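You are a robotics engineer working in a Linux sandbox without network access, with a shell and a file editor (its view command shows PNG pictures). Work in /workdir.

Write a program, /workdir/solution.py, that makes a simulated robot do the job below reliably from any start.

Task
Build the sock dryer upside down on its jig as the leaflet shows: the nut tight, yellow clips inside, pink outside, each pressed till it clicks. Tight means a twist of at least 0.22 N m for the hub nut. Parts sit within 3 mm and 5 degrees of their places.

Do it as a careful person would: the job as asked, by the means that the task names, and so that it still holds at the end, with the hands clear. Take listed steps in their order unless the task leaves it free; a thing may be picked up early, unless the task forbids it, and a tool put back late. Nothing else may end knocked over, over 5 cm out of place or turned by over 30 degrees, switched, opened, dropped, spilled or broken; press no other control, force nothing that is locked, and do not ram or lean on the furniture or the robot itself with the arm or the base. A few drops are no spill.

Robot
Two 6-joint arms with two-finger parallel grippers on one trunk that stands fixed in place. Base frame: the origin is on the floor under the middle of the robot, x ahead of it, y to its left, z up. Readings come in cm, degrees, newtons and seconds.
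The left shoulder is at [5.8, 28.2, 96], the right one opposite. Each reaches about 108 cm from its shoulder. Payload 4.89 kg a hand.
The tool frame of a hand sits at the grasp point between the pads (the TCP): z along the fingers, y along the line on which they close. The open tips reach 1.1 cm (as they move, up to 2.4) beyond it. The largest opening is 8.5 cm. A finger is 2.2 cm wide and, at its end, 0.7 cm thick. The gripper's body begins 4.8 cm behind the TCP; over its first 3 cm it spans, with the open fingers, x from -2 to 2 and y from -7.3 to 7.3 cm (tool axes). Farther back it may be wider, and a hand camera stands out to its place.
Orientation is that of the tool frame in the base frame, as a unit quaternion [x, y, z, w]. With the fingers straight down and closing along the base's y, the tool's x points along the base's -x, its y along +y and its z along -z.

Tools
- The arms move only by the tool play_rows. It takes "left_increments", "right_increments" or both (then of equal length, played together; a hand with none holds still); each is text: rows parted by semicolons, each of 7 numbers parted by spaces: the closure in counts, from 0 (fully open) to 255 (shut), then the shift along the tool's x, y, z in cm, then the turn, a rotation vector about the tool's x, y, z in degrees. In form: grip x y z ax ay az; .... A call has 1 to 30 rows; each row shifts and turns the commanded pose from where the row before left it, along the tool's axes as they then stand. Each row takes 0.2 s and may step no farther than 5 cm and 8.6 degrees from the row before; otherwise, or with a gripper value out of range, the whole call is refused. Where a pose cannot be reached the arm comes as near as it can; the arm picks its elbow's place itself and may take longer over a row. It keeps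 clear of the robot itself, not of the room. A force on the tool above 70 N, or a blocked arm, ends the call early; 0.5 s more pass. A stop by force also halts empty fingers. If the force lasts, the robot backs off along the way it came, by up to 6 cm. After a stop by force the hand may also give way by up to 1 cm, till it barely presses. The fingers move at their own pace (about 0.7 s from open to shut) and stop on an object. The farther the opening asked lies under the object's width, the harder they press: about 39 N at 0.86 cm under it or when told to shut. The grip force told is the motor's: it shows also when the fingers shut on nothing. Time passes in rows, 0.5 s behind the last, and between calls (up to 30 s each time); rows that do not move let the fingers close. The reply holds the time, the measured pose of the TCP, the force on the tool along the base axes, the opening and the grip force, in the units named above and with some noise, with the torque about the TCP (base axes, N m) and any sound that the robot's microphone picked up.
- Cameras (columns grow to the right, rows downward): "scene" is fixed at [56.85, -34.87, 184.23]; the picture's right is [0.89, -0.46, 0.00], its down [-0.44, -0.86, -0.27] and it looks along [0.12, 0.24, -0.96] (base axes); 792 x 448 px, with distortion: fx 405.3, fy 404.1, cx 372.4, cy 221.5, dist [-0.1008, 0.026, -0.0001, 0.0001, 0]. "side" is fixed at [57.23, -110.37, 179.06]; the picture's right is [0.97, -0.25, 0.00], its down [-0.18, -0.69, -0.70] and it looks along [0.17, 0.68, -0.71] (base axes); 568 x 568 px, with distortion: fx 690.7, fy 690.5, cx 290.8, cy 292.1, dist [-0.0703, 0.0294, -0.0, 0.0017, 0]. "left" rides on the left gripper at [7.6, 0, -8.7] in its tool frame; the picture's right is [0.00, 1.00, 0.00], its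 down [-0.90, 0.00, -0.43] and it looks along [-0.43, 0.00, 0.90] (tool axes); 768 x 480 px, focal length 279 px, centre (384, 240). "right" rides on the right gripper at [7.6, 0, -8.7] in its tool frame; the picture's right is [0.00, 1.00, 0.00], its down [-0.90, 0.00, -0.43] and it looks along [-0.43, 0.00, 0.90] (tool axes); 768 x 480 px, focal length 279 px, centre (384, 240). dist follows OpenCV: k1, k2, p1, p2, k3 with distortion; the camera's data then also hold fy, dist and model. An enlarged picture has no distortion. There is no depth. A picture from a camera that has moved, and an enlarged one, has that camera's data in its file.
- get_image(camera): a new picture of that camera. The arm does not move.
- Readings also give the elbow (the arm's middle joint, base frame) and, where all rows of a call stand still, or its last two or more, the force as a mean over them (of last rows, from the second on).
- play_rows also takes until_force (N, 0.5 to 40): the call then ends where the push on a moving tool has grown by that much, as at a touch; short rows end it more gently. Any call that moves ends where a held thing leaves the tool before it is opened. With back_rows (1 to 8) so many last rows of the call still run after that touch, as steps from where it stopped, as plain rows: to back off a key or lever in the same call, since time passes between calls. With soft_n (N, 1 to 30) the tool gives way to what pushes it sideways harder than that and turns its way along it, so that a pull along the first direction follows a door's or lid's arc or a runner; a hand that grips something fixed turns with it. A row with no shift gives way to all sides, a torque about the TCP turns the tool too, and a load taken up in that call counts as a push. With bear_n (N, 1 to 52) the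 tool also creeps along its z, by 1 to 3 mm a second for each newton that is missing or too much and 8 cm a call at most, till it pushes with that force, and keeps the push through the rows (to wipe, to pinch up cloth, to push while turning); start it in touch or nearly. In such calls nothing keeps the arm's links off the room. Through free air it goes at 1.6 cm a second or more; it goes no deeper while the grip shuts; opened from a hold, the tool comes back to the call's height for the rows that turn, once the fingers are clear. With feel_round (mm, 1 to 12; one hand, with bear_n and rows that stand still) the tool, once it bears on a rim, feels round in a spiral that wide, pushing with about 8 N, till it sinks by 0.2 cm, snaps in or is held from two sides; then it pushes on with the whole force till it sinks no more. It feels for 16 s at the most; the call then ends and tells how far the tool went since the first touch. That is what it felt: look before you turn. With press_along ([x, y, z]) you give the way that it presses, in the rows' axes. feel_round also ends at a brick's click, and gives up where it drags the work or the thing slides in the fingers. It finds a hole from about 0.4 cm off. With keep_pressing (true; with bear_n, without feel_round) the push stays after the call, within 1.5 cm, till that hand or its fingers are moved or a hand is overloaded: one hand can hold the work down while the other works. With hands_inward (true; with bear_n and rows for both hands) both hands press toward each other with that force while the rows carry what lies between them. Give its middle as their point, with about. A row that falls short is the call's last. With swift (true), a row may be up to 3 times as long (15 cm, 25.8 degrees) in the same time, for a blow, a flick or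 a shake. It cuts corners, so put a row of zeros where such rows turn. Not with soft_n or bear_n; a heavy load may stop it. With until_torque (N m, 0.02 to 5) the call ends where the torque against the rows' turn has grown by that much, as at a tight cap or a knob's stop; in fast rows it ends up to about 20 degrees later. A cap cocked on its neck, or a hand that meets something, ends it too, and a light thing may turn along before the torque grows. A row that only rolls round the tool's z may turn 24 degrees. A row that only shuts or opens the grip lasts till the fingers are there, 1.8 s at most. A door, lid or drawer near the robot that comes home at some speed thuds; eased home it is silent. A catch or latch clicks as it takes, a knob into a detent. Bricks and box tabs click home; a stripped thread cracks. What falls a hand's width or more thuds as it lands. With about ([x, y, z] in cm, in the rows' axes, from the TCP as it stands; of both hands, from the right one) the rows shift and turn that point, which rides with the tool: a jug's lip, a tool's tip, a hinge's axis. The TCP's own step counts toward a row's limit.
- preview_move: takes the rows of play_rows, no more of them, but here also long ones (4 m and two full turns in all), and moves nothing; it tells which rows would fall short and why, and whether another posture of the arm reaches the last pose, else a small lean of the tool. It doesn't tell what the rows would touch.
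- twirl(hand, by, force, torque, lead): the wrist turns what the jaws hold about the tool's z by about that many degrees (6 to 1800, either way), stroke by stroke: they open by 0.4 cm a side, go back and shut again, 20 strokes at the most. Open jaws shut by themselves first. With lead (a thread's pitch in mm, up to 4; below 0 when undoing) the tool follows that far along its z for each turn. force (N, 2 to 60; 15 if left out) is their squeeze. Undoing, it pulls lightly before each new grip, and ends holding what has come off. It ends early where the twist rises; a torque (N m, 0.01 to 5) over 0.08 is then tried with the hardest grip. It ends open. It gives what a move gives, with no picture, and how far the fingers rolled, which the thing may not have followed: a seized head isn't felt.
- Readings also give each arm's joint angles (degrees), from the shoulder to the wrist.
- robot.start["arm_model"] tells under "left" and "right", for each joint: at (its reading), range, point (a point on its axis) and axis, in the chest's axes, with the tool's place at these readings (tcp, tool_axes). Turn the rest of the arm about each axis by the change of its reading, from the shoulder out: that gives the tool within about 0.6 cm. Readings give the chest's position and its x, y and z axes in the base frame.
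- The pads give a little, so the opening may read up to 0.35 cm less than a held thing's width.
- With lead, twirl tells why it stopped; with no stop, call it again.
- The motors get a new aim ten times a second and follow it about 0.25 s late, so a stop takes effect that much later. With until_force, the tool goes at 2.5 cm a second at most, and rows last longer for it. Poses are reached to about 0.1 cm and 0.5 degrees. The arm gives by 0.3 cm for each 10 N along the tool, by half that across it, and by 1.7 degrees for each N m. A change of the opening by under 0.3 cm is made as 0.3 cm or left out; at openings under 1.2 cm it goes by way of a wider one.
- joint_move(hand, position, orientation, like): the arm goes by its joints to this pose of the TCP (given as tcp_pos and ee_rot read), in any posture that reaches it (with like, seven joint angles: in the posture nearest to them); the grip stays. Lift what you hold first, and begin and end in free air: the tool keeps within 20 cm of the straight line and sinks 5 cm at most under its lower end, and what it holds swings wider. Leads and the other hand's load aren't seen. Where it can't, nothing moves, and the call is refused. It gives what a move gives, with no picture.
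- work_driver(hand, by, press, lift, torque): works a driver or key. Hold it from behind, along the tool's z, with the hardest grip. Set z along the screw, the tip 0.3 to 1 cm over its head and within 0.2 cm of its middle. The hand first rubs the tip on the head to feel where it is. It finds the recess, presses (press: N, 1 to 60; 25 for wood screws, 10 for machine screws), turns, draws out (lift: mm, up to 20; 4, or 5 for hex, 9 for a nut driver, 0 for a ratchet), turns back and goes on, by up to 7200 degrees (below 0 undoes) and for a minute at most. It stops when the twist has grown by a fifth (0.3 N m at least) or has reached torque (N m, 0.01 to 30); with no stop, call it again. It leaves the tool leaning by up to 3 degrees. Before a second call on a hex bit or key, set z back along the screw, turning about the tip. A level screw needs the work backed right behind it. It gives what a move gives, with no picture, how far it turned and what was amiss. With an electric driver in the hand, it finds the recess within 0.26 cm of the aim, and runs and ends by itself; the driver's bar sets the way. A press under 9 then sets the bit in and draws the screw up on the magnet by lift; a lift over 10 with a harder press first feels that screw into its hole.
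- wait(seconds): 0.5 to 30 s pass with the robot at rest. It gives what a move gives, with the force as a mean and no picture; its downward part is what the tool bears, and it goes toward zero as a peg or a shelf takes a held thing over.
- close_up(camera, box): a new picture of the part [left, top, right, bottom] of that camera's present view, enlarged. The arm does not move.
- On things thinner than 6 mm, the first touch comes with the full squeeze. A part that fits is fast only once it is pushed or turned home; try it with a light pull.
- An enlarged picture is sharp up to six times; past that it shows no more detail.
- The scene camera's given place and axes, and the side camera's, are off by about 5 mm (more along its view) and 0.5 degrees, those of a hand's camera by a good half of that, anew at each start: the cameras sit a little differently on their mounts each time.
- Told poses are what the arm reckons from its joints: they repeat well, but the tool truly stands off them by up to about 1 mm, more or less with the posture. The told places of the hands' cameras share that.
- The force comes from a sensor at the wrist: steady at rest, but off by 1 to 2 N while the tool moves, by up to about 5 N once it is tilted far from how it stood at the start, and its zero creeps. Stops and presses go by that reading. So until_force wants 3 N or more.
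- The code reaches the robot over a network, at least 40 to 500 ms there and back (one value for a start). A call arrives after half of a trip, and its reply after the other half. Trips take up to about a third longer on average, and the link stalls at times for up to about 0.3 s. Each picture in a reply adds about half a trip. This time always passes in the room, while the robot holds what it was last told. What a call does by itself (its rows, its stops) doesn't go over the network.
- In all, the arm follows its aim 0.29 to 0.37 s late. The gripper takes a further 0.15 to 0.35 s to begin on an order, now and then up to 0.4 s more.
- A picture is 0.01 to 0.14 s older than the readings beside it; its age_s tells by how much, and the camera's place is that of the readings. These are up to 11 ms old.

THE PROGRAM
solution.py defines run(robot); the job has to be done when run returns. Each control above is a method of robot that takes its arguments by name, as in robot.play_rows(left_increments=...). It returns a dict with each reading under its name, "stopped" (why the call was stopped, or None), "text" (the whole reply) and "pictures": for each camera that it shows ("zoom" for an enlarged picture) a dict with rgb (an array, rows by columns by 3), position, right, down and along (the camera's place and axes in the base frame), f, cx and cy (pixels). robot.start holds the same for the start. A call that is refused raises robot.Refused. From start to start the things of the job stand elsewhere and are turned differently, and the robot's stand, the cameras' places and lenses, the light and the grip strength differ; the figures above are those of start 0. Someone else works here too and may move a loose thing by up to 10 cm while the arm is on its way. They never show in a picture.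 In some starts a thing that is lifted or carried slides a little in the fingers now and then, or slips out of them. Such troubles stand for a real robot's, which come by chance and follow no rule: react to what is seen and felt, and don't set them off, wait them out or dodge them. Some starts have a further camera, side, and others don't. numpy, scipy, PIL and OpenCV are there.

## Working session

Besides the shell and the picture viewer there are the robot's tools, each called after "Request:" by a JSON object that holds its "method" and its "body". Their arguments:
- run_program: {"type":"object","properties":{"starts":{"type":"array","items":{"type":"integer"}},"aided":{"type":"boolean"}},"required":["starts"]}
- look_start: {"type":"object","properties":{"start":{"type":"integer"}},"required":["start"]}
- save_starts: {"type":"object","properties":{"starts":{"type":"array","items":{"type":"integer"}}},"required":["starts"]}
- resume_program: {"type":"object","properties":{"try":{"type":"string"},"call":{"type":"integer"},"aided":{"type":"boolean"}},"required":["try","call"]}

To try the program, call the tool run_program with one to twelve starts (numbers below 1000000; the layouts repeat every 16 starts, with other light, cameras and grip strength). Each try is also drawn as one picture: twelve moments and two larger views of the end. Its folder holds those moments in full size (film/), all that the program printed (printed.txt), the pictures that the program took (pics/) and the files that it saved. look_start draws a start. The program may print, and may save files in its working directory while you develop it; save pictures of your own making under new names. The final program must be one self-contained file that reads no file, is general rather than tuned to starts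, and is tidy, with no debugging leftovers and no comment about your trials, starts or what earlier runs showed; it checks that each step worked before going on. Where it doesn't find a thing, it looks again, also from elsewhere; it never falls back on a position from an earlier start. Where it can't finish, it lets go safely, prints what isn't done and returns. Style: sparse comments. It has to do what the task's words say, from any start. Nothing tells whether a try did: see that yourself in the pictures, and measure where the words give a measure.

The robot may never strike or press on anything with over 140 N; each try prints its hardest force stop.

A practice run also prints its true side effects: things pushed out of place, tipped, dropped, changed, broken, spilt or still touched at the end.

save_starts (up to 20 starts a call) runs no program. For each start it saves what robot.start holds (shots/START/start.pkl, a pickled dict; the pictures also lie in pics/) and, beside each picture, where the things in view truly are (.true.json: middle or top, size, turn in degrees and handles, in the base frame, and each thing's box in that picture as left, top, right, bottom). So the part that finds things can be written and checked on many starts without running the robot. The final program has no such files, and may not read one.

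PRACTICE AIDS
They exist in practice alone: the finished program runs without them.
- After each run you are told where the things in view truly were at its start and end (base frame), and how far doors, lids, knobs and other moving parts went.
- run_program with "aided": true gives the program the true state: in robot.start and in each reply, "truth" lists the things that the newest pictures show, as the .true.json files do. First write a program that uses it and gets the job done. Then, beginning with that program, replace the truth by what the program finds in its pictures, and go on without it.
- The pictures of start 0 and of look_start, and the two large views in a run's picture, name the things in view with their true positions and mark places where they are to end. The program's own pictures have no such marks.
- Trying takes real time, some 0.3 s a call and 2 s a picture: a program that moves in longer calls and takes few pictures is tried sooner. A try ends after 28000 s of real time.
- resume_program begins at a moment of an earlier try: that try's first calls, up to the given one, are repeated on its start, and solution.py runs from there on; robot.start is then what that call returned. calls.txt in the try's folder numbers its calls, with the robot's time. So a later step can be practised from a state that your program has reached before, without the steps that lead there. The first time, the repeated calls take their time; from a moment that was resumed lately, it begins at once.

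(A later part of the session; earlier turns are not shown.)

```bash
cd /workdir; cat src/a_core.py src/b_parts.py
```

```text
"""Builds the sock dryer on its jig: six arms, the hub nut, the yellow clips, the pink clips.

Lengths are in cm and angles in degrees. A pose is a 4x4 matrix in the base frame.
"""
import cv2
import numpy as np
from scipy import ndimage
from scipy.spatial import ConvexHull
from scipy.spatial.transform import Rotation

UP = np.array([0.0, 0.0, 1.0])


# ---------------------------------------------------------------- poses

def rot(vector):
    return cv2.Rodrigues(np.radians(np.asarray(vector, float)))[0]


def pose(position=(0, 0, 0), turn=(0, 0, 0)):
    T = np.eye(4)
    T[:3, :3] = rot(turn) if np.ndim(turn) == 1 else turn
    T[:3, 3] = position
    return T


def flat(x, y, z, yaw=0.0):
    return pose((x, y, z), (0, 0, yaw))


def inv(T):
    return pose(-T[:3, :3].T @ T[:3, 3], T[:3, :3].T)


def apply(T, points):
    return np.asarray(points, float) @ T[:3, :3].T + T[:3, 3]


def shifted(T, step):
    return pose(T[:3, 3] + step, T[:3, :3])


def raised(T, height):
    return shifted(T, height * UP)


def turn_between(A, B):
    """Rotation vector from A to B in A's axes."""
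    return Rotation.from_matrix(A[:3, :3].T @ B[:3, :3]).as_rotvec(degrees=True)


def distance(A, B):
    return float(np.linalg.norm(A[:3, 3] - B[:3, 3]))


def yaw_of(T):
    return float(np.degrees(np.arctan2(T[1, 0], T[0, 0])))


def lean_of(T):
    return float(np.degrees(np.arccos(np.clip(T[2, 2], -1, 1))))


def wrap(angle):
    return (angle + 180.0) % 360.0 - 180.0


def heading(yaw):
    return np.array([np.cos(np.radians(yaw)), np.sin(np.radians(yaw)), 0.0])


def tool(position, yaw=0.0, tilt=0.0, roll=0.0):
    """Fingers down, the camera looking along yaw; tilt swings the fingertips that way."""
    turn = rot((0, 0, yaw)) @ rot((roll, 0, 0)) @ rot((0, -tilt, 0)) @ np.diag([-1.0, 1.0, -1.0])
    return pose(position, turn)


# ---------------------------------------------------------------- pictures

class View:
    """A picture with its camera; `told` is the camera's pose as the robot gives it."""

    def __init__(self, picture, correction=None):
        self.rgb = np.asarray(picture["rgb"], np.float32)
        self.smooth = cv2.GaussianBlur(self.rgb, (0, 0), 0.8)
        axes = np.array([picture["right"], picture["down"], picture["along"]], float).T
        self.told = pose(picture["position"], Rotation.from_matrix(axes).as_matrix())
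        self.camera = self.told if correction is None else self.told @ correction
        self.focal = np.array([picture["f"], picture.get("fy", picture["f"])], float)
        self.centre = np.array([picture["cx"], picture["cy"]], float) - 0.5
        self.dist = picture.get("dist")
        self.size = np.array(self.rgb.shape[1::-1])
        self.hidden = np.zeros(self.rgb.shape[:2], np.uint8)

    def pixels(self, local):
        """Pixels of points given in the camera's frame."""
        xy = local[..., :2] / np.maximum(local[..., 2:], 0.5)
        if self.dist is not None:
            k1, k2, p1, p2, k3 = self.dist
            x, y = xy[..., 0], xy[..., 1]
            r2 = np.minimum(x * x + y * y, 2.0)
            gain = 1 + r2 * (k1 + r2 * (k2 + r2 * k3))
            xy = np.stack([x * gain + 2 * p1 * x * y + p2 * (r2 + 2 * x * x),
                           y * gain + p1 * (r2 + 2 * y * y) + 2 * p2 * x * y], -1)
        return xy * self.focal + self.centre

    def project(self, points):
        return self.pixels(apply(inv(self.camera), points))

    def hide(self, corners):
        """Leaves out what a convex body with these corners covers."""
        cv2.fillConvexPoly(self.hidden, cv2.convexHull(self.project(corners).astype(np.int32)), 1)

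    def shows(self, uv, margin=0):
        cell = np.clip(uv, margin, self.size - 1 - margin)
        return np.all(cell == uv, -1) & (self.hidden[cell[..., 1].astype(int), cell[..., 0].astype(int)] == 0)

    def sample(self, uv):
        grid = np.asarray(uv, np.float32)
        rows = grid.reshape(-1, grid.shape[-2], 2)
        values = cv2.remap(self.smooth, rows[..., 0], rows[..., 1], cv2.INTER_LINEAR,
                           borderMode=cv2.BORDER_REPLICATE)
        return values.reshape(grid.shape[:-1] + (3,))


# Colour weights that fall across an edge, from a part's face outward.
LIGHT = (0.33, 0.34, 0.33)
TEAL = (-1.0, 0.5, 0.5)
WOOD = (1.0, 0.0, -1.0)
WHITE = (-0.5, 0.0, 1.0)
YELLOW = (0.25, 0.25, -1.0)
PINK = (0.45, -1.0, 0.35)


class Edges:
    """Sample points along a part's edges, in the part's frame.

    A point counts where the face `front` looks toward the camera and the face `back` away.
    """

    def __init__(self):
        self.rows = []

    def line(self, a, b, outward, colour, front=None, back=None, spacing=0.25, tag=0):
        a, b = np.array(a, float), np.array(b, float)
        length = np.linalg.norm(b - a)
        count = max(2, int(length / spacing + 0.37))
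        for share in (np.arange(count) + 0.5) / count:
            self.point(a + share * (b - a), (b - a) / length, outward, colour, front, back, tag)

    def point(self, at, tangent, outward, colour, front=None, back=None, tag=0):
        faces = [np.zeros(3) if face is None else face for face in (front, back)]
        self.rows.append(np.concatenate([at, tangent, outward, colour, *faces, [tag]]))

    def circle(self, centre, radius, colour, sign=1, count=24, tag=0):
        for angle in np.arange(count) * 360.0 / count:
            out = heading(angle)
            self.point(centre + radius * out, heading(angle + 90), sign * out, colour, tag=tag)

    def wall(self, a, b, out, depth, colour, spacing=0.25, tag=0):
        """The rim a-b of a top face and the foot of the wall below it."""
        a, b, out = np.array(a, float), np.array(b, float), np.array(out, float)
        self.line(a, b, out, colour, back=out, spacing=spacing, tag=tag)
        self.line(a, b, out, LIGHT, front=out, spacing=spacing, tag=tag)
        if depth:
            self.line(a - depth * UP, b - depth * UP, out, colour, front=out, spacing=2 * spacing, tag=tag)

    def table(self):
        return np.array(self.rows)


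def tagged(edges, *tags):
    return edges[np.isin(edges[:, 18], tags)]


def find_edges(view, local, edges, reach):
    """Searches across each edge point, `local` being the part's pose in the camera's frame.

    Returns the rows of the points in view, the pixels found, the normals and the contrasts.
    """
    turn = local[:3, :3]
    points = apply(local, edges[:, 0:3])
    uv = view.pixels(points)
    front = np.sum(edges[:, 12:15] @ turn.T * points, 1)
    back = np.sum(edges[:, 15:18] @ turn.T * points, 1)
    rows = np.flatnonzero(view.shows(uv, 4) & (front <= 0) & (back >= 0) & (points[:, 2] > 2))
    if not len(rows):
        return rows, np.zeros((0, 2)), np.zeros((0, 2)), np.zeros(0)
    edges, points, uv = edges[rows], points[rows], uv[rows]
    along = view.pixels(points + 0.01 * edges[:, 3:6] @ turn.T) - uv
    along /= np.linalg.norm(along, axis=1, keepdims=True) + 1e-9
    normal = along[:, ::-1] * [1, -1]
    out = view.pixels(points + 0.01 * edges[:, 6:9] @ turn.T) - uv
    normal *= np.where(np.sum(normal * out, 1) < 0, -1, 1)[:, None]

    scale = view.focal[0] / np.median(points[:, 2])
    span = float(np.clip(reach * scale, 2.0, 70.0))
    offsets = np.arange(-np.ceil(span) - 2, np.ceil(span) + 2.25, 0.5)
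    line = uv[:, None] + offsets[None, :, None] * normal[:, None]
    spread = np.clip(0.04 * scale, 0.7, 3.0)
    colours = sum(view.sample(line + k * spread * along[:, None]) for k in (-2, -1, 0, 1, 2)) / 5
    profile = np.einsum("nkc,nc->nk", colours, edges[:, 9:12])
    fall = profile[:, :-4] - profile[:, 4:]
    offsets = offsets[2:-2]
    peak = (fall[:, 1:-1] >= fall[:, :-2]) & (fall[:, 1:-1] > fall[:, 2:])
    best = np.argmax(peak * fall[:, 1:-1] * np.exp(-0.7 * (offsets[1:-1] / span) ** 2), 1) + 1
    index = np.arange(len(rows))
    low, top, high = fall[index, best - 1], fall[index, best], fall[index, best + 1]
    fine = np.clip(0.25 * (high - low) / np.maximum(2 * top - low - high, 1e-6), -0.5, 0.5)
    found = uv + (offsets[best] + fine)[:, None] * normal
    return rows, found, normal, top * peak[index, best - 1]


class Fit:
    """Fits parameters to edges. Each item is (view, edges, x -> the part's pose in that camera)."""

    def __init__(self, items, start, spread, reaches=(0.5, 0.25, 0.12, 0.06)):
        start, spread = np.array(start, float), np.array(spread, float)
        self.items, self.x = items, start.copy()
        for reach in reaches:
            self.match(reach)
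            for step in range(5):
                errors = self.errors(self.x)
                slopes = np.stack([(self.errors(self.x + 1e-3 * unit) - errors) / 1e-3
                                   for unit in np.eye(len(start))], 1)
                limit = np.maximum(0.6, self.scales * reach * 0.6 ** (step + 1))
                weights = self.weights / (1 + (errors / limit) ** 2) ** 2 / np.maximum(limit, 1.0) ** 2
                normal = slopes.T @ (slopes * weights[:, None]) + np.diag(spread ** -2.0)
                pull = slopes.T @ (weights * errors) + (self.x - start) / spread ** 2
                self.x = self.x - np.linalg.solve(normal, pull)
        self.residuals = self.errors(self.x)
        self.good = (self.weights > 0) & (np.abs(self.residuals) < np.maximum(0.8, 0.025 * self.scales))
        self.sigma = np.sqrt(np.diag(np.linalg.inv(normal)))

    def match(self, reach):
        self.matches, weights, scales, tags, owners = [], [], [], [], []
        for number, (view, edges, place) in enumerate(self.items):
            local = place(self.x)
            rows, found, normal, contrast = find_edges(view, local, edges, reach)
            self.matches.append((edges[rows, :3], found, normal))
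            weights.append(np.clip(contrast / 12.0, 0, 1) ** 2 * (contrast > 2.5))
            scales.append(view.focal[0] / apply(local, edges[rows, :3])[:, 2])
            tags.append(edges[rows, 18])
            owners.append(np.full(len(rows), number))
        self.weights, self.scales = np.concatenate(weights), np.concatenate(scales)
        self.tags, self.owners = np.concatenate(tags), np.concatenate(owners)

    def errors(self, x):
        return np.concatenate([np.sum((view.pixels(apply(place(x), points)) - found) * normal, 1)
                               for (view, _, place), (points, found, normal) in zip(self.items, self.matches)])

    def share(self, *tags):
        """The share of the points in view (with one of these tags) that lie on an edge."""
        chosen = np.isin(self.tags, tags) if tags else np.ones(len(self.tags), bool)
        return float(self.good[chosen].mean()) if chosen.sum() >= 4 else 0.0


class Solid:
    """A part of one colour, made of convex pieces, for fitting its outline from any side."""

    def __init__(self, *pieces, spacing=0.15):
        self.planes, rows = [], []
        for number, corners in enumerate(pieces):
            hull = ConvexHull(corners)
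            self.planes.append(hull.equations)
            for face, neighbours in enumerate(hull.neighbors):
                for corner, other in enumerate(neighbours):
                    front, back = hull.equations[face, :3], hull.equations[other, :3]
                    if front @ back < 0.9999:
                        edges = Edges()
                        a, b = hull.points[np.delete(hull.simplices[face], corner)]
                        edges.line(a, b, front + back, (0, 0, 0), front, back, spacing, tag=number)
                        rows += edges.rows
        self.table = np.array(rows)

    def outline(self, local, colour):
        """The edge points on the outline, `local` being the part's pose in the camera's frame."""
        eye = inv(local)[:3, 3]
        rays = self.table[:, :3] - eye
        keep = (np.sum(self.table[:, 12:15] * rays, 1) < 0) & (np.sum(self.table[:, 15:18] * rays, 1) > 0)
        table, rays = self.table[keep], rays[keep]
        keep = np.ones(len(table), bool)
        for number, planes in enumerate(self.planes):
            slope = rays @ planes[:, :3].T
            cross = (0.05 - planes[:, :3] @ eye - planes[:, 3]) / np.where(slope == 0, 1e-9, slope)
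            covered = np.where(slope < 0, cross, -np.inf).max(1) < np.where(slope >= 0, cross, np.inf).min(1)
            keep &= ~covered | (table[:, 18] == number)
        table = table[keep]
        table[:, 9:12], table[:, 12:18] = colour, 0
        return table


def rings(*levels, count=12):
    """Corners of a round piece from (radius, height) pairs."""
    return [radius * heading(360.0 * (k + 0.5) / count) + height * UP for radius, height in levels for k in range(count)]


# ---------------------------------------------------------------- the parts

TABLE = 74.0

# Jig: origin on the table under the hub's stud, x toward the middle of a side of its plate.
PLATE_HALF, PLATE_TOP, RIB_TOP = 15.4, 0.8, 1.6
HUB_RADIUS, HUB_TOP, STUD_RADIUS, STUD_TOP = 3.6, 2.72, 0.8, 4.07
PIN_CIRCLE = 2.3
SPOKES = (30, 90, 150, -150, -90, -30)
HOOK_MIDDLE, HOOK_RADIUS, HOOK_WIRE, HOOK_HEIGHT = 11.25, 2.33, 0.3, 1.22

# Arm: origin under its pin hole, x toward the sockets.
ARM_START, ARM_END, ARM_HALF, ARM_TOP, COLLAR_TOP = -0.75, 13.75, 0.7, 1.2, 1.4
ARM_MIDDLE = (ARM_START + ARM_END) / 2
SOCKET_AT = {"yellow": 6.85, "pink": 12.5}

# Nut: origin under its middle.
NUT_RADIUS, NUT_FLANGE, KNOB_RADIUS, NUT_TOP = 3.3, 0.4, 1.8, 2.4

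# Clip: origin at the peg's tip, z toward the jaws, y across its flat faces.
CLIP_HALF, PEG_LENGTH, CLIP_TOP = 0.59, 1.0, 6.8
CLIP_OUTLINE = ((1.0, 1.82), (0.53, 5.5), (0.3, CLIP_TOP))

# Block that holds the clips: origin on the table under its middle, x along it.
BLOCK_HALF, BLOCK_TOP = (7.5, 4.5), 1.6
BLOCK_HOLES = [(x, y) for x in (-5.5, 0.0, 5.5) for y in (-2.8, 2.8)]

# Leaflet: origin at the middle of its foot, x toward its back.
LEAFLET_HALF, LEAFLET_LENGTH, LEAFLET_LEAN = 21.15, 30.3, 30.0

COUNT = {"arm": 6, "nut": 1, "yellow": 6, "pink": 6}
NAME = {"arm": "arm", "nut": "hub nut", "yellow": "yellow clip", "pink": "pink clip"}
COLOUR = {"arm": "teal", "yellow": "yellow", "pink": "pink"}
OUTLINE, SLOT, RIB, PIN, END, HOLE, BORE = range(1, 8)
BODY, FLANGE, PEG = range(3)


def jig_edges():
    edges = Edges()
    for spoke in SPOKES:
        out, side = heading(spoke - 30), heading(spoke + 60)
        middle = PLATE_HALF * out + PLATE_TOP * UP
        edges.wall(middle - 7.3 * side, middle + 7.3 * side, out, 0, WOOD, spacing=0.6, tag=OUTLINE)
        out, side = heading(spoke), heading(spoke + 90)
        for sign in (1, -1):
            slot, rib = 0.8 * sign * side + HUB_TOP * UP, 0.68 * sign * side + RIB_TOP * UP
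            edges.line(slot + 1.6 * out, slot + 3.3 * out, -sign * side, LIGHT, spacing=0.15, tag=SLOT)
            edges.line(rib + 5 * out, rib + 14 * out, sign * side, LIGHT, spacing=0.8, tag=RIB)
        edges.circle(PIN_CIRCLE * out + 2.64 * UP, 0.3, LIGHT, count=8, tag=PIN)
    edges.circle(3.97 * UP, STUD_RADIUS, LIGHT, count=16, tag=PIN)
    return edges.table()


def hook_edges():
    edges = Edges()
    for start, end, y in ((4.6, 8.1, 0), (HOOK_MIDDLE - 0.5, HOOK_MIDDLE + 0.5, HOOK_RADIUS),
                          (HOOK_MIDDLE - 0.5, HOOK_MIDDLE + 0.5, -HOOK_RADIUS)):
        for sign in (1, -1):
            edges.line((start, y + sign * HOOK_WIRE, HOOK_HEIGHT), (end, y + sign * HOOK_WIRE, HOOK_HEIGHT),
                       (0, sign, 0), WHITE, spacing=0.15, tag=RIB)
    return edges.table()


def arm_edges():
    edges = Edges()
    for sign in (1, -1):
        side = np.array([0, sign * ARM_HALF, ARM_TOP])
        edges.wall(side + (ARM_START + 0.1, 0, 0), side + (ARM_END - 0.1, 0, 0), (0, sign, 0), ARM_TOP, TEAL, tag=OUTLINE)
    for x, sign in ((ARM_START, -1), (ARM_END, 1)):
        edges.wall((x, -0.6, ARM_TOP), (x, 0.6, ARM_TOP), (sign, 0, 0), ARM_TOP, TEAL, spacing=0.1, tag=END)
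    edges.circle(ARM_TOP * UP, 0.325, LIGHT, sign=-1, count=20, tag=HOLE)
    for x in SOCKET_AT.values():
        edges.circle(np.array([x, 0, 1.3]), 0.31, LIGHT, sign=-1, count=20, tag=BORE)
    return edges.table()


def nut_edges():
    edges = Edges()
    corners = rings((NUT_RADIUS, NUT_FLANGE), count=32)
    for k, corner in enumerate(corners):
        edges.wall(corners[k - 1], corner, heading(k * 360 / 32), NUT_FLANGE, LIGHT, spacing=0.3, tag=OUTLINE)
    return edges.table()


def block_edges():
    edges = Edges()
    x, y = BLOCK_HALF
    for sign in (1, -1):
        edges.wall((-x, sign * y, BLOCK_TOP), (x, sign * y, BLOCK_TOP), (0, sign, 0), BLOCK_TOP, WOOD, 0.5, OUTLINE)
        edges.wall((sign * x, -y, BLOCK_TOP), (sign * x, y, BLOCK_TOP), (sign, 0, 0), BLOCK_TOP, WOOD, 0.5, OUTLINE)
    for hole in BLOCK_HOLES:
        edges.circle(np.array([*hole, BLOCK_TOP]), 0.345, LIGHT, sign=-1, count=20, tag=BORE)
    return edges.table()


def leaflet_edges():
    edges = Edges()
    slope = rot((0, LEAFLET_LEAN, 0)) @ UP
    edges.line((0, -LEAFLET_HALF, 0), (0, LEAFLET_HALF, 0), -slope, LIGHT, spacing=1.0, tag=OUTLINE)
    for sign in (1, -1):
        corner = np.array([0, sign * LEAFLET_HALF, 0])
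        edges.line(corner, corner + LEAFLET_LENGTH * slope, (0, sign, 0), LIGHT, spacing=1.0, tag=END)
    return edges.table()


JIG_EDGES, HOOK_EDGES, ARM_EDGES, NUT_EDGES = jig_edges(), hook_edges(), arm_edges(), nut_edges()
BLOCK_EDGES, LEAFLET_EDGES = block_edges(), leaflet_edges()
ARM_SOLID = Solid([(x, y, z) for x in (ARM_START, ARM_END) for y in (-ARM_HALF, ARM_HALF) for z in (0, ARM_TOP)],
                  *(np.add(rings((0.65, ARM_TOP), (0.65, COLLAR_TOP)), (x, 0, 0)) for x in SOCKET_AT.values()))
CLIP_SOLID = Solid([(i * half, k * CLIP_HALF, z) for half, z in CLIP_OUTLINE for i in (1, -1) for k in (1, -1)],
                   rings((0.65, PEG_LENGTH), (0.65, 1.3)), rings((0.215, 0), (0.295, 0.08), (0.295, PEG_LENGTH)))
```

```bash
cd /workdir; cat src/b_search.py src/c_hand.py
```

```text
# ---------------------------------------------------------------- searching the table

WORK_MIDDLE, WORK_HALF = (85.0, 0.0), (42.0, 80.0)


def tint(rgb, name):
    """How much of the named colour each pixel has, from 0 to 1."""
    r, g, b = np.moveaxis(rgb, -1, 0)
    mean = (r + g + b) / 3 + 10
    if name == "white":
        return np.log(np.minimum(np.minimum(r, g), b) + 10)
    amount, low, high = {"teal": (np.minimum(g, b) - r - 0.7 * np.abs(b - g), 0.05, 0.3),
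                         "wood": (r - b, 0.12, 0.35),
                         "yellow": (np.minimum(2 * g - r - b, 2 * (r - b)), 0.25, 0.5),
                         "pink": (r + b - 2 * g, 0.25, 0.55)}[name]
    return np.clip((amount / mean - low) / (high - low), 0, 1)


def hexagon(u, v):
    return np.max([np.abs(u * x + v * y) for x, y, _ in map(heading, (0, 60, 120))], 0) - PLATE_HALF


def rectangle(half_u, half_v):
    return lambda u, v: np.maximum(np.abs(u) - half_u, np.abs(v) - half_v)


class Overhead:
    """A picture redrawn as seen from above, on a level plane at the given height."""

    CELL = 0.25

    def __init__(self, view, height, middle=WORK_MIDDLE, half=WORK_HALF):
        axes = [np.arange(middle[k] - half[k], middle[k] + half[k], self.CELL) for k in (0, 1)]
        self.points = np.stack(np.meshgrid(*axes, [height], indexing="ij"), -1)[:, :, 0]
        uv = view.project(self.points)
        self.seen = view.shows(uv) & (apply(inv(view.camera), self.points)[..., 2] > 2)
        self.rgb = view.sample(uv)

    def search(self, colour, shape, yaws, least, apart, inner=2.0, gap=0.4, outer=1.0):
        """Places (score, pose) where a shape has more of the colour than its surroundings, the best first.

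        `shape` gives the distance outside its outline for coordinates along and across it.
        """
        amount = tint(self.rgb, colour).astype(np.float32)
        amount[~self.seen] = np.median(amount[self.seen]) if colour == "white" and self.seen.any() else 0
        grid = np.arange(-100, 101) * self.CELL
        x, y = np.meshgrid(grid, grid, indexing="ij")
        scores = []
        for yaw in yaws:
            c, s, _ = heading(yaw)
            outside = shape(c * x + s * y, c * y - s * x)
            rim, ring = (outside > -inner) & (outside < -0.1), (outside > gap) & (outside < gap + outer)
            size = int(np.abs(np.argwhere(ring) - 100).max())
            kernel = (rim / rim.sum() - ring / ring.sum())[100 - size:101 + size, 100 - size:101 + size]
            scores.append(cv2.filter2D(amount, -1, kernel.astype(np.float32), borderType=cv2.BORDER_REPLICATE))
        best, turn, found = np.max(scores, 0), np.argmax(scores, 0), []
        while best.max() > least and len(found) < 30:
            cell = np.unravel_index(np.argmax(best), best.shape)
            place = flat(*self.points[cell][:2], TABLE, yaws[turn[cell]])
            found.append((float(best[cell]), place))
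            local = apply(inv(place), self.points)
            best[shape(local[..., 0], local[..., 1]) < apart] = -1
        return found


LEVEL = (1, 1, 0.02, 0.05, 0.05, 5)
COARSE, FINE = (1.2, 0.6, 0.3, 0.15), (0.4, 0.2, 0.1, 0.06)


def fit_pose(views, edges, guess, spread=LEVEL, reaches=FINE, frame=None):
    """Fits a pose; `edges` is a table, or gives one for a pose in a camera's frame.

    `spread` tells how far the guess may be off along and round the axes of `frame`, or else its own.
    """
    frame = guess if frame is None else frame
    inner = inv(frame) @ guess
    items = [(view, edges(inv(view.camera) @ guess) if callable(edges) else edges,
              lambda x, outer=inv(view.camera) @ frame: outer @ pose(x[:3], x[3:]) @ inner) for view in views]
    fit = Fit(items, np.zeros(6), spread, reaches)
    return frame @ pose(fit.x[:3], fit.x[3:]) @ inner, fit


def rating(kind, place, fit):
    """How well a fit agrees with its pictures. A clip's peg must show its colour."""
    score = np.sum(fit.good) - 1.5 * np.sum(~fit.good)
    if kind in SOCKET_AT:
        score += 15 * max(clip_shows(view, place, kind, (0.1, 0.4)).min() for view, _, _ in fit.items)
    return score


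def best_fit(views, kind, guesses, spread, frame_of, rounds=(COARSE, FINE), edges=None):
    """Fits a part from each of some rough guesses, and gives the best pose with its fit."""
    fits = []
    for guess in guesses:
        for reaches in rounds:
            guess, fit = fit_pose(views, edges or part_edges(kind), guess, spread, reaches, frame_of(guess))
        fits.append((guess, fit))
    return max(fits, key=lambda entry: rating(kind, *entry), default=(None, None))


def arm_outline(local):
    """An arm's outline from any side, with the holes that face the camera."""
    eye = inv(local)[:3, 3] - (ARM_MIDDLE, 0, 0.6)
    above = eye[2] / np.linalg.norm(eye)
    holes = tagged(ARM_EDGES, *(HOLE, BORE) * int(abs(above) > 0.4))
    holes[:, 2] *= above > 0
    return np.vstack([ARM_SOLID.outline(local, TEAL), holes])


def part_edges(kind, without=None):
    def arm(local):
        _, side, height = inv(local)[:3, 3]
        return ARM_EDGES if height > abs(side) else arm_outline(local)

    def clip(local):
        table = CLIP_SOLID.outline(local, YELLOW if kind == "yellow" else PINK)
        return table[table[:, 18] != without]

    return {"arm": arm, "nut": NUT_EDGES}.get(kind, clip)


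def search_jig(view):
    found = Overhead(view, TABLE + PLATE_TOP).search("wood", hexagon, range(-30, 30, 3), 0.5, 10)
    return [place for _, place in found]


def search_blocks(view):
    found = Overhead(view, TABLE + BLOCK_TOP).search("wood", rectangle(*BLOCK_HALF), range(0, 180, 6), 0.55, 4, inner=5)
    return [place for _, place in found]


def search_leaflet(view):
    def foot(u, v):
        return np.maximum(np.where(u > 4, u, -u), np.abs(v) - LEAFLET_HALF)

    found = Overhead(view, TABLE).search("white", foot, range(-45, 46, 3), 0.15, 4, inner=3)
    return [place for _, place in found]


def search_arms(view, height=TABLE, **region):
    plan = Overhead(view, height + 0.9, **region)
    found = plan.search("teal", rectangle(ARM_END - ARM_MIDDLE, ARM_HALF), range(0, 180, 3), 0.5, 0.6, gap=0.5, outer=2.0)
    return [(score, place @ flat(-ARM_MIDDLE, 0, height - TABLE)) for score, place in found]


def search_nuts(view, height=TABLE, **region):
    plan = Overhead(view, height + NUT_FLANGE, **region)
    found = plan.search("white", lambda u, v: np.hypot(u, v) - NUT_RADIUS, [0], 0.2, 3, inner=4, gap=0.7)
    return [(score, raised(place, height - TABLE)) for score, place in found]


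def clip_shows(view, place, kind, heights=(2.5, 3.5, 4.5, 5.5)):
    """How much of a clip's colour there is at points along its axis."""
    return tint(view.sample(view.project(apply(place, [(0, 0, z) for z in heights]))), kind)


def is_wrong_side_up(views, place):
    """Whether the collars that ring an arm's sockets on its top face are on the other face than a pose says."""
    radii, ripples = np.arange(0.55, 1.1, 0.04), {1: [], -1: []}
    for view in views:
        for x in SOCKET_AT.values():
            eye = apply(inv(place), view.camera[:3, 3]) - (x, 0, 0.6)
            face = 1 if eye[2] > 0 else -1
            for way in (0, 180):
                arcs = [[(x, 0, 0.6 + 0.65 * face) + r * heading(way + a) for a in range(-20, 21, 10)] for r in radii]
                uv = view.project(apply(place, arcs))
                if abs(eye[2]) > 0.6 * np.linalg.norm(eye) and view.shows(uv, 2).all():
                    light = np.log(view.sample(uv)[..., 1:].mean((1, 2)) + 5)
                    ripples[face].append(np.ptp(light - np.polyval(np.polyfit(radii, light, 1), radii)))
    face = max(ripples, key=lambda face: len(ripples[face]))
    dbg("collars", face, np.round(ripples[face], 2))
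    return len(ripples[face]) > 1 and (np.median(ripples[face]) > 0.04) != (face == 1)


def search_spots(view, kind):
    """Points over the table where something may be such a part, however it lies."""
    if kind == "nut":
        return [place[:3, 3] for _, place in search_nuts(view)[:8]]
    plan = Overhead(view, TABLE + 1.5)
    mask = ndimage.binary_opening((tint(plan.rgb, COLOUR[kind]) > 0.5) & plan.seen, np.ones((2, 2)))
    labels, count = ndimage.label(ndimage.binary_closing(mask, iterations=2))
    patches = sorted((plan.points[labels == k + 1] for k in range(count)), key=len, reverse=True)
    return [patch.mean(0) for patch in patches if 1.5 < len(patch) * plan.CELL ** 2 < 45]


def carve(views, kind, near):
    """A frame at the middle of the lump that has the part's colour in all views, with x along it."""
    axes = [near[0] + np.arange(-12, 12, 0.3), near[1] + np.arange(-12, 12, 0.3), TABLE + np.arange(0, 9, 0.3)]
    points = np.stack(np.meshgrid(*axes, indexing="ij"), -1)
    seen, coloured = 0, 0
    for view in views:
        uv = view.project(points)
        seen += view.shows(uv).astype(int)
        coloured += view.shows(uv) & (tint(view.sample(uv), COLOUR[kind]) > 0.4)
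    filled = (seen >= 2) & (coloured == seen)
    labels, count = ndimage.label(ndimage.binary_dilation(filled, iterations=2))
    lump = max((points[filled & (labels == k + 1)] for k in range(count)), key=len, default=[])
    if len(lump) < 40:
        return None
    middle = lump.mean(0)
    along = np.linalg.svd(lump - middle, full_matrices=False)[2][0]
    middle += along * np.mean(np.percentile((lump - middle) @ along, (1, 99)))
    yaw, slope = np.degrees([np.arctan2(along[1], along[0]), np.arcsin(along[2])])
    return flat(*middle, yaw) @ pose(turn=(0, -slope, 0))


def ways_to_lie(kind, axis):
    """Poses of an arm or a clip that has its middle at the origin of `axis` and its length along x."""
    ends = [axis, axis @ flat(0, 0, 0, 180)]
    if kind == "arm":
        return [T @ pose(turn=(roll, 0, 0)) @ flat(-ARM_MIDDLE, 0, -0.6) for T in ends for roll in range(0, 360, 45)]
    return [T @ pose(turn=(0, 90, 0)) @ flat(0, 0, -CLIP_TOP / 2, roll) for T in ends for roll in range(0, 180, 30)]


def fit_fallen(views, kind, near):
    """The pose and the fit of a part that lies anyhow near a point."""
    def fit(guesses):
        return best_fit(views, kind, guesses, (1, 1, 1, 15, 15, 15), lambda guess: pose(Part(kind, guess).middle()),
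                        edges=arm_outline if kind == "arm" else None)

    if kind == "nut":
        return fit([place for height in (0, 1.4, 2.8)
                    for _, place in search_nuts(views[0], TABLE + height, middle=near, half=(8, 8))[:2]])
    axis = carve(views, kind, near)
    if axis is None:
        return None, None
    place, _ = fit(ways_to_lie(kind, axis))
    return fit(ways_to_lie(kind, place @ inv(ways_to_lie(kind, np.eye(4))[0])))


# ---------------------------------------------------------------- the robot

SHOULDER_X, SHOULDER_Y, SHOULDER_Z = 6.0, 42.0, 96.0
ARM_LENGTH, WRIST_SIDE, WRIST_AHEAD, HAND_LENGTH = 81.7, 13.4, 10.0, 24.22
ROLL_LIMIT = 168.0
FINGER_HALF, TIP_THICKNESS = 1.1, 0.7
SHUT, WIDE = 0.0, 8.5
STIFFNESS = np.array([50.0, 50.0, 18.0])  # N for each cm that the tool is held back from its aim


class Trouble(Exception):
    """A step didn't work as it should."""


def finger_reach(opening):
    return np.sqrt(32.6 - (opening / 2 - 0.6) ** 2) - 3.3


def hand_balls(opening):
    """The hand as balls (x, y, z, radius) in the tool frame."""
    inner, tip = opening / 2, finger_reach(opening)
    balls = [(0, 0, z, 4.0) for z in (-8.8, -12, -15, -18, -21)]
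    balls += [(8.4, 0, -9.8, 2.2), (5.2, 0, -11, 1.6), (-4, 0, -10, 2.2)]
    for sign in (1, -1):
        balls += [(x, sign * (inner + 0.35), tip - 0.35, 0.35) for x in (-0.75, 0, 0.75)]
        balls += [(x, sign * (inner + 0.65), tip - back, 0.65) for x in (-0.5, 0.5) for back in (1.2, 2.2, 3.2)]
        balls += [(x, sign * (inner + 1.2), tip - 4.7, 1.3) for x in (-0.7, 0.7)]
        balls += [(0, sign * (inner / 2 + 2.8), -4.6, 2.0), (0, sign * 5.2, -7, 2.1)]
    return np.array(balls, float)


def finger_corners(opening):
    """Corners of the convex pieces of the fingers and the palm, in the tool frame."""
    inner, tip = opening / 2, finger_reach(opening)
    yield [(x, y, z) for x in (-2.2, 2.2) for y in (-7.3, 7.3) for z in (-4.7, -7)]
    for sign in (1, -1):
        yield [(x, sign * (inner + y), tip - back) for x in (-1.2, 1.2)
               for y, back in ((-0.05, -0.1), (0.8, -0.1), (1.4, 0.6), (1.4, 4), (-0.05, 4))]
        yield [(x, sign * y, z) for x in (-2, 2)
               for y, z in ((inner, tip - 4), (inner + 2.5, tip - 4), (7.3, -6), (1, -6))]


def posture(side, T):
    """The reach left over, the last joint's angle and the wrist's points for a tool pose."""
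    sign = 1 if side == "left" else -1
    shoulder = np.array([SHOULDER_X, sign * SHOULDER_Y, SHOULDER_Z])
    wrist = T[:3, 3] - HAND_LENGTH * T[:3, 2] - shoulder
    azimuth = np.arctan2(wrist[1], wrist[0]) + sign * np.arcsin(WRIST_SIDE / max(np.hypot(*wrist[:2]), 20))
    across = np.array([-np.sin(azimuth), np.cos(azimuth), 0.0])
    z = T[:3, 2]
    ahead = np.array([-z[2] * across[1], z[2] * across[0], z[0] * across[1] - z[1] * across[0]])
    ahead /= np.linalg.norm(ahead)
    inner = wrist - WRIST_AHEAD * ahead
    outer = inner + sign * WRIST_SIDE * across
    roll = np.degrees(np.arctan2(T[:3, 1] @ ahead, -T[:3, 0] @ ahead))
    return ARM_LENGTH - np.linalg.norm(outer), roll, np.array([wrist, inner, outer]) + shoulder


def reaches(side, T, spare=0.7):
    left_over, roll, _ = posture(side, T)
    return left_over > spare and abs(roll) < ROLL_LIMIT


def within_reach(side, T, spare=0.3):
    """The pose, drawn toward the shoulder as far as is needed."""
    for _ in range(6):
        left_over, _, points = posture(side, T)
        if left_over >= spare:
            break
        inward = np.array([SHOULDER_X, SHOULDER_Y if side == "left" else -SHOULDER_Y, points[2, 2]]) - points[2]
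        T = shifted(T, (spare - left_over + 0.05) * inward / np.linalg.norm(inward))
    return T


def line(side, start, goal, step):
    """Poses along a straight line; the last joint turns the way that its range allows."""
    swing = np.cross(start[:3, 2], goal[:3, 2])
    swing *= np.degrees(np.arccos(np.clip(start[:3, 2] @ goal[:3, 2], -1, 1))) / max(np.linalg.norm(swing), 1e-9)
    roll_from, roll_to = posture(side, start)[1], posture(side, goal)[1]

    def between(share):
        T = within_reach(side, pose(start[:3, 3] + share * (goal[:3, 3] - start[:3, 3]),
                                    rot(share * swing) @ start[:3, :3]), 0.1)
        missing = roll_from + share * (roll_to - roll_from) - posture(side, T)[1]
        return T @ pose(turn=(0, 0, missing))

    count = max(1, int(np.ceil(distance(start, goal) / step)), int(abs(roll_to - roll_from) / 30))
    while True:
        poses = [between((k + 1) / count) for k in range(count - 1)] + [goal]
        pairs = list(zip([start] + poses, poses))
        turns = [np.linalg.norm(turn_between(a, b)) for a, b in pairs]
        if max(turns) < 8.3 and max(distance(a, b) for a, b in pairs) < 4.9:
            return poses
        if count > 500:
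            raise Trouble("no smooth way for the hand")
        count = max(count + 1, int(sum(turns) / 8.3))


class Hand:
    def __init__(self, robot, side):
        self.robot, self.side = robot, side
        self.sign = 1 if side == "left" else -1
        self.rest = tool((40, 38 * self.sign, 104))
        self.opening = WIDE
        self.part = self.held = self.jig = None
        self.correction = np.eye(4)
        self.heard, self.free_force = "", np.zeros(3)
        self.read(robot.start)
        view = View(robot.start["pictures"][side])
        self.focal, self.centre = view.focal[0], view.centre + 0.5
        self.mounts = [inv(self.pose) @ view.told]

    def read(self, reply):
        self.pose = pose(reply[self.side + "_tcp_pos"],
                         Rotation.from_quat(reply[self.side + "_ee_rot"]).as_matrix())
        self.force = np.array(reply[self.side + "_wrist_force"], float)
        self.torque = np.array(reply[self.side + "_ft_torque"], float)
        self.width = reply[self.side + "_gripper_width"]
        self.stopped, self.text = reply.get("stopped"), reply["text"]
        self.heard += " ".join(line for line in self.text.splitlines() if line.startswith("heard"))

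    def wait(self):
        self.read(self.robot.wait(seconds=0.5))

    def play(self, poses, **options):
        """Goes through the poses, one row each. Returns False if the move was stopped."""
        counts = int(round(np.clip(255 * (1 - self.opening / 8.53), 0, 255)))
        rows, last = [], self.pose
        for T in poses:
            step = np.concatenate([apply(inv(last), T[:3, 3]), turn_between(last, T)])
            rows.append(" ".join([str(counts)] + [f"{value:.4f}" for value in step]))
            last = T
        for first in range(0, len(rows), 30):
            self.read(self.robot.play_rows(**{self.side + "_increments": ";".join(rows[first:first + 30])}, **options))
            if self.stopped:
                return False
        return True

    def move(self, *goals, step=4.0, settle=0, **options):
        poses, last = [], self.pose
        for goal in goals:
            poses += [last] * bool(poses) + line(self.side, last, goal, step)
            last = goal
        return self.play(poses + [last] * settle, **options)

    def rise(self, height, **options):
        return self.move(within_reach(self.side, raised(self.pose, height), 0.1), **options)

    def contact(self):
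        """A frame where the pads hold a part, with y along their closing and x level."""
        closing = self.pose[:3, 1]
        level = np.cross(closing, UP) / np.linalg.norm(np.cross(closing, UP))
        return pose(apply(self.pose, (0, 0, finger_reach(self.width) - 0.6)),
                    np.column_stack([level, closing, np.cross(level, closing)]))

    def is_at_rest(self):
        return distance(self.pose, self.rest) < 1

    def is_empty(self):
        return self.width < 0.5

    def push(self):
        """The force on the tool, less what it read in free air."""
        return self.force - self.free_force

    def ease(self):
        """Takes the push off."""
        self.play([shifted(self.pose, 0.9 * self.push() / STIFFNESS)] * 2)

    def set_opening(self, opening):
        self.opening = opening
        self.play([self.pose] * 2)

    def look(self, at=None, size=None):
        """A picture from the hand's camera; with `at`, enlarged to about `size` cm around that point."""
        if size is None:
            picture = self.robot.get_image(camera=self.side)["pictures"][self.side]
        else:
            local = apply(inv(self.pose @ self.mount() @ self.correction), at)
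            half = np.clip(0.5 * size * self.focal / local[2] * np.array([1.6, 1.0]), (64, 40), self.centre)
            middle = np.clip(self.centre + self.focal * local[:2] / local[2], half, 2 * self.centre - half)
            box = [int(v) for v in np.concatenate([middle - half, middle + half])]
            picture = self.robot.close_up(camera=self.side, box=box)["pictures"]["zoom"]
        view = View(picture, self.correction)
        self.mounts.append(inv(self.pose) @ view.told)
        self.pose = view.told @ inv(self.mount())
        for corners in finger_corners(self.width):
            view.hide(apply(self.pose, corners))
        return view

    def mount(self):
        turn = Rotation.from_matrix([T[:3, :3] for T in self.mounts]).mean().as_matrix()
        return pose(np.median([T[:3, 3] for T in self.mounts], 0), turn)
```

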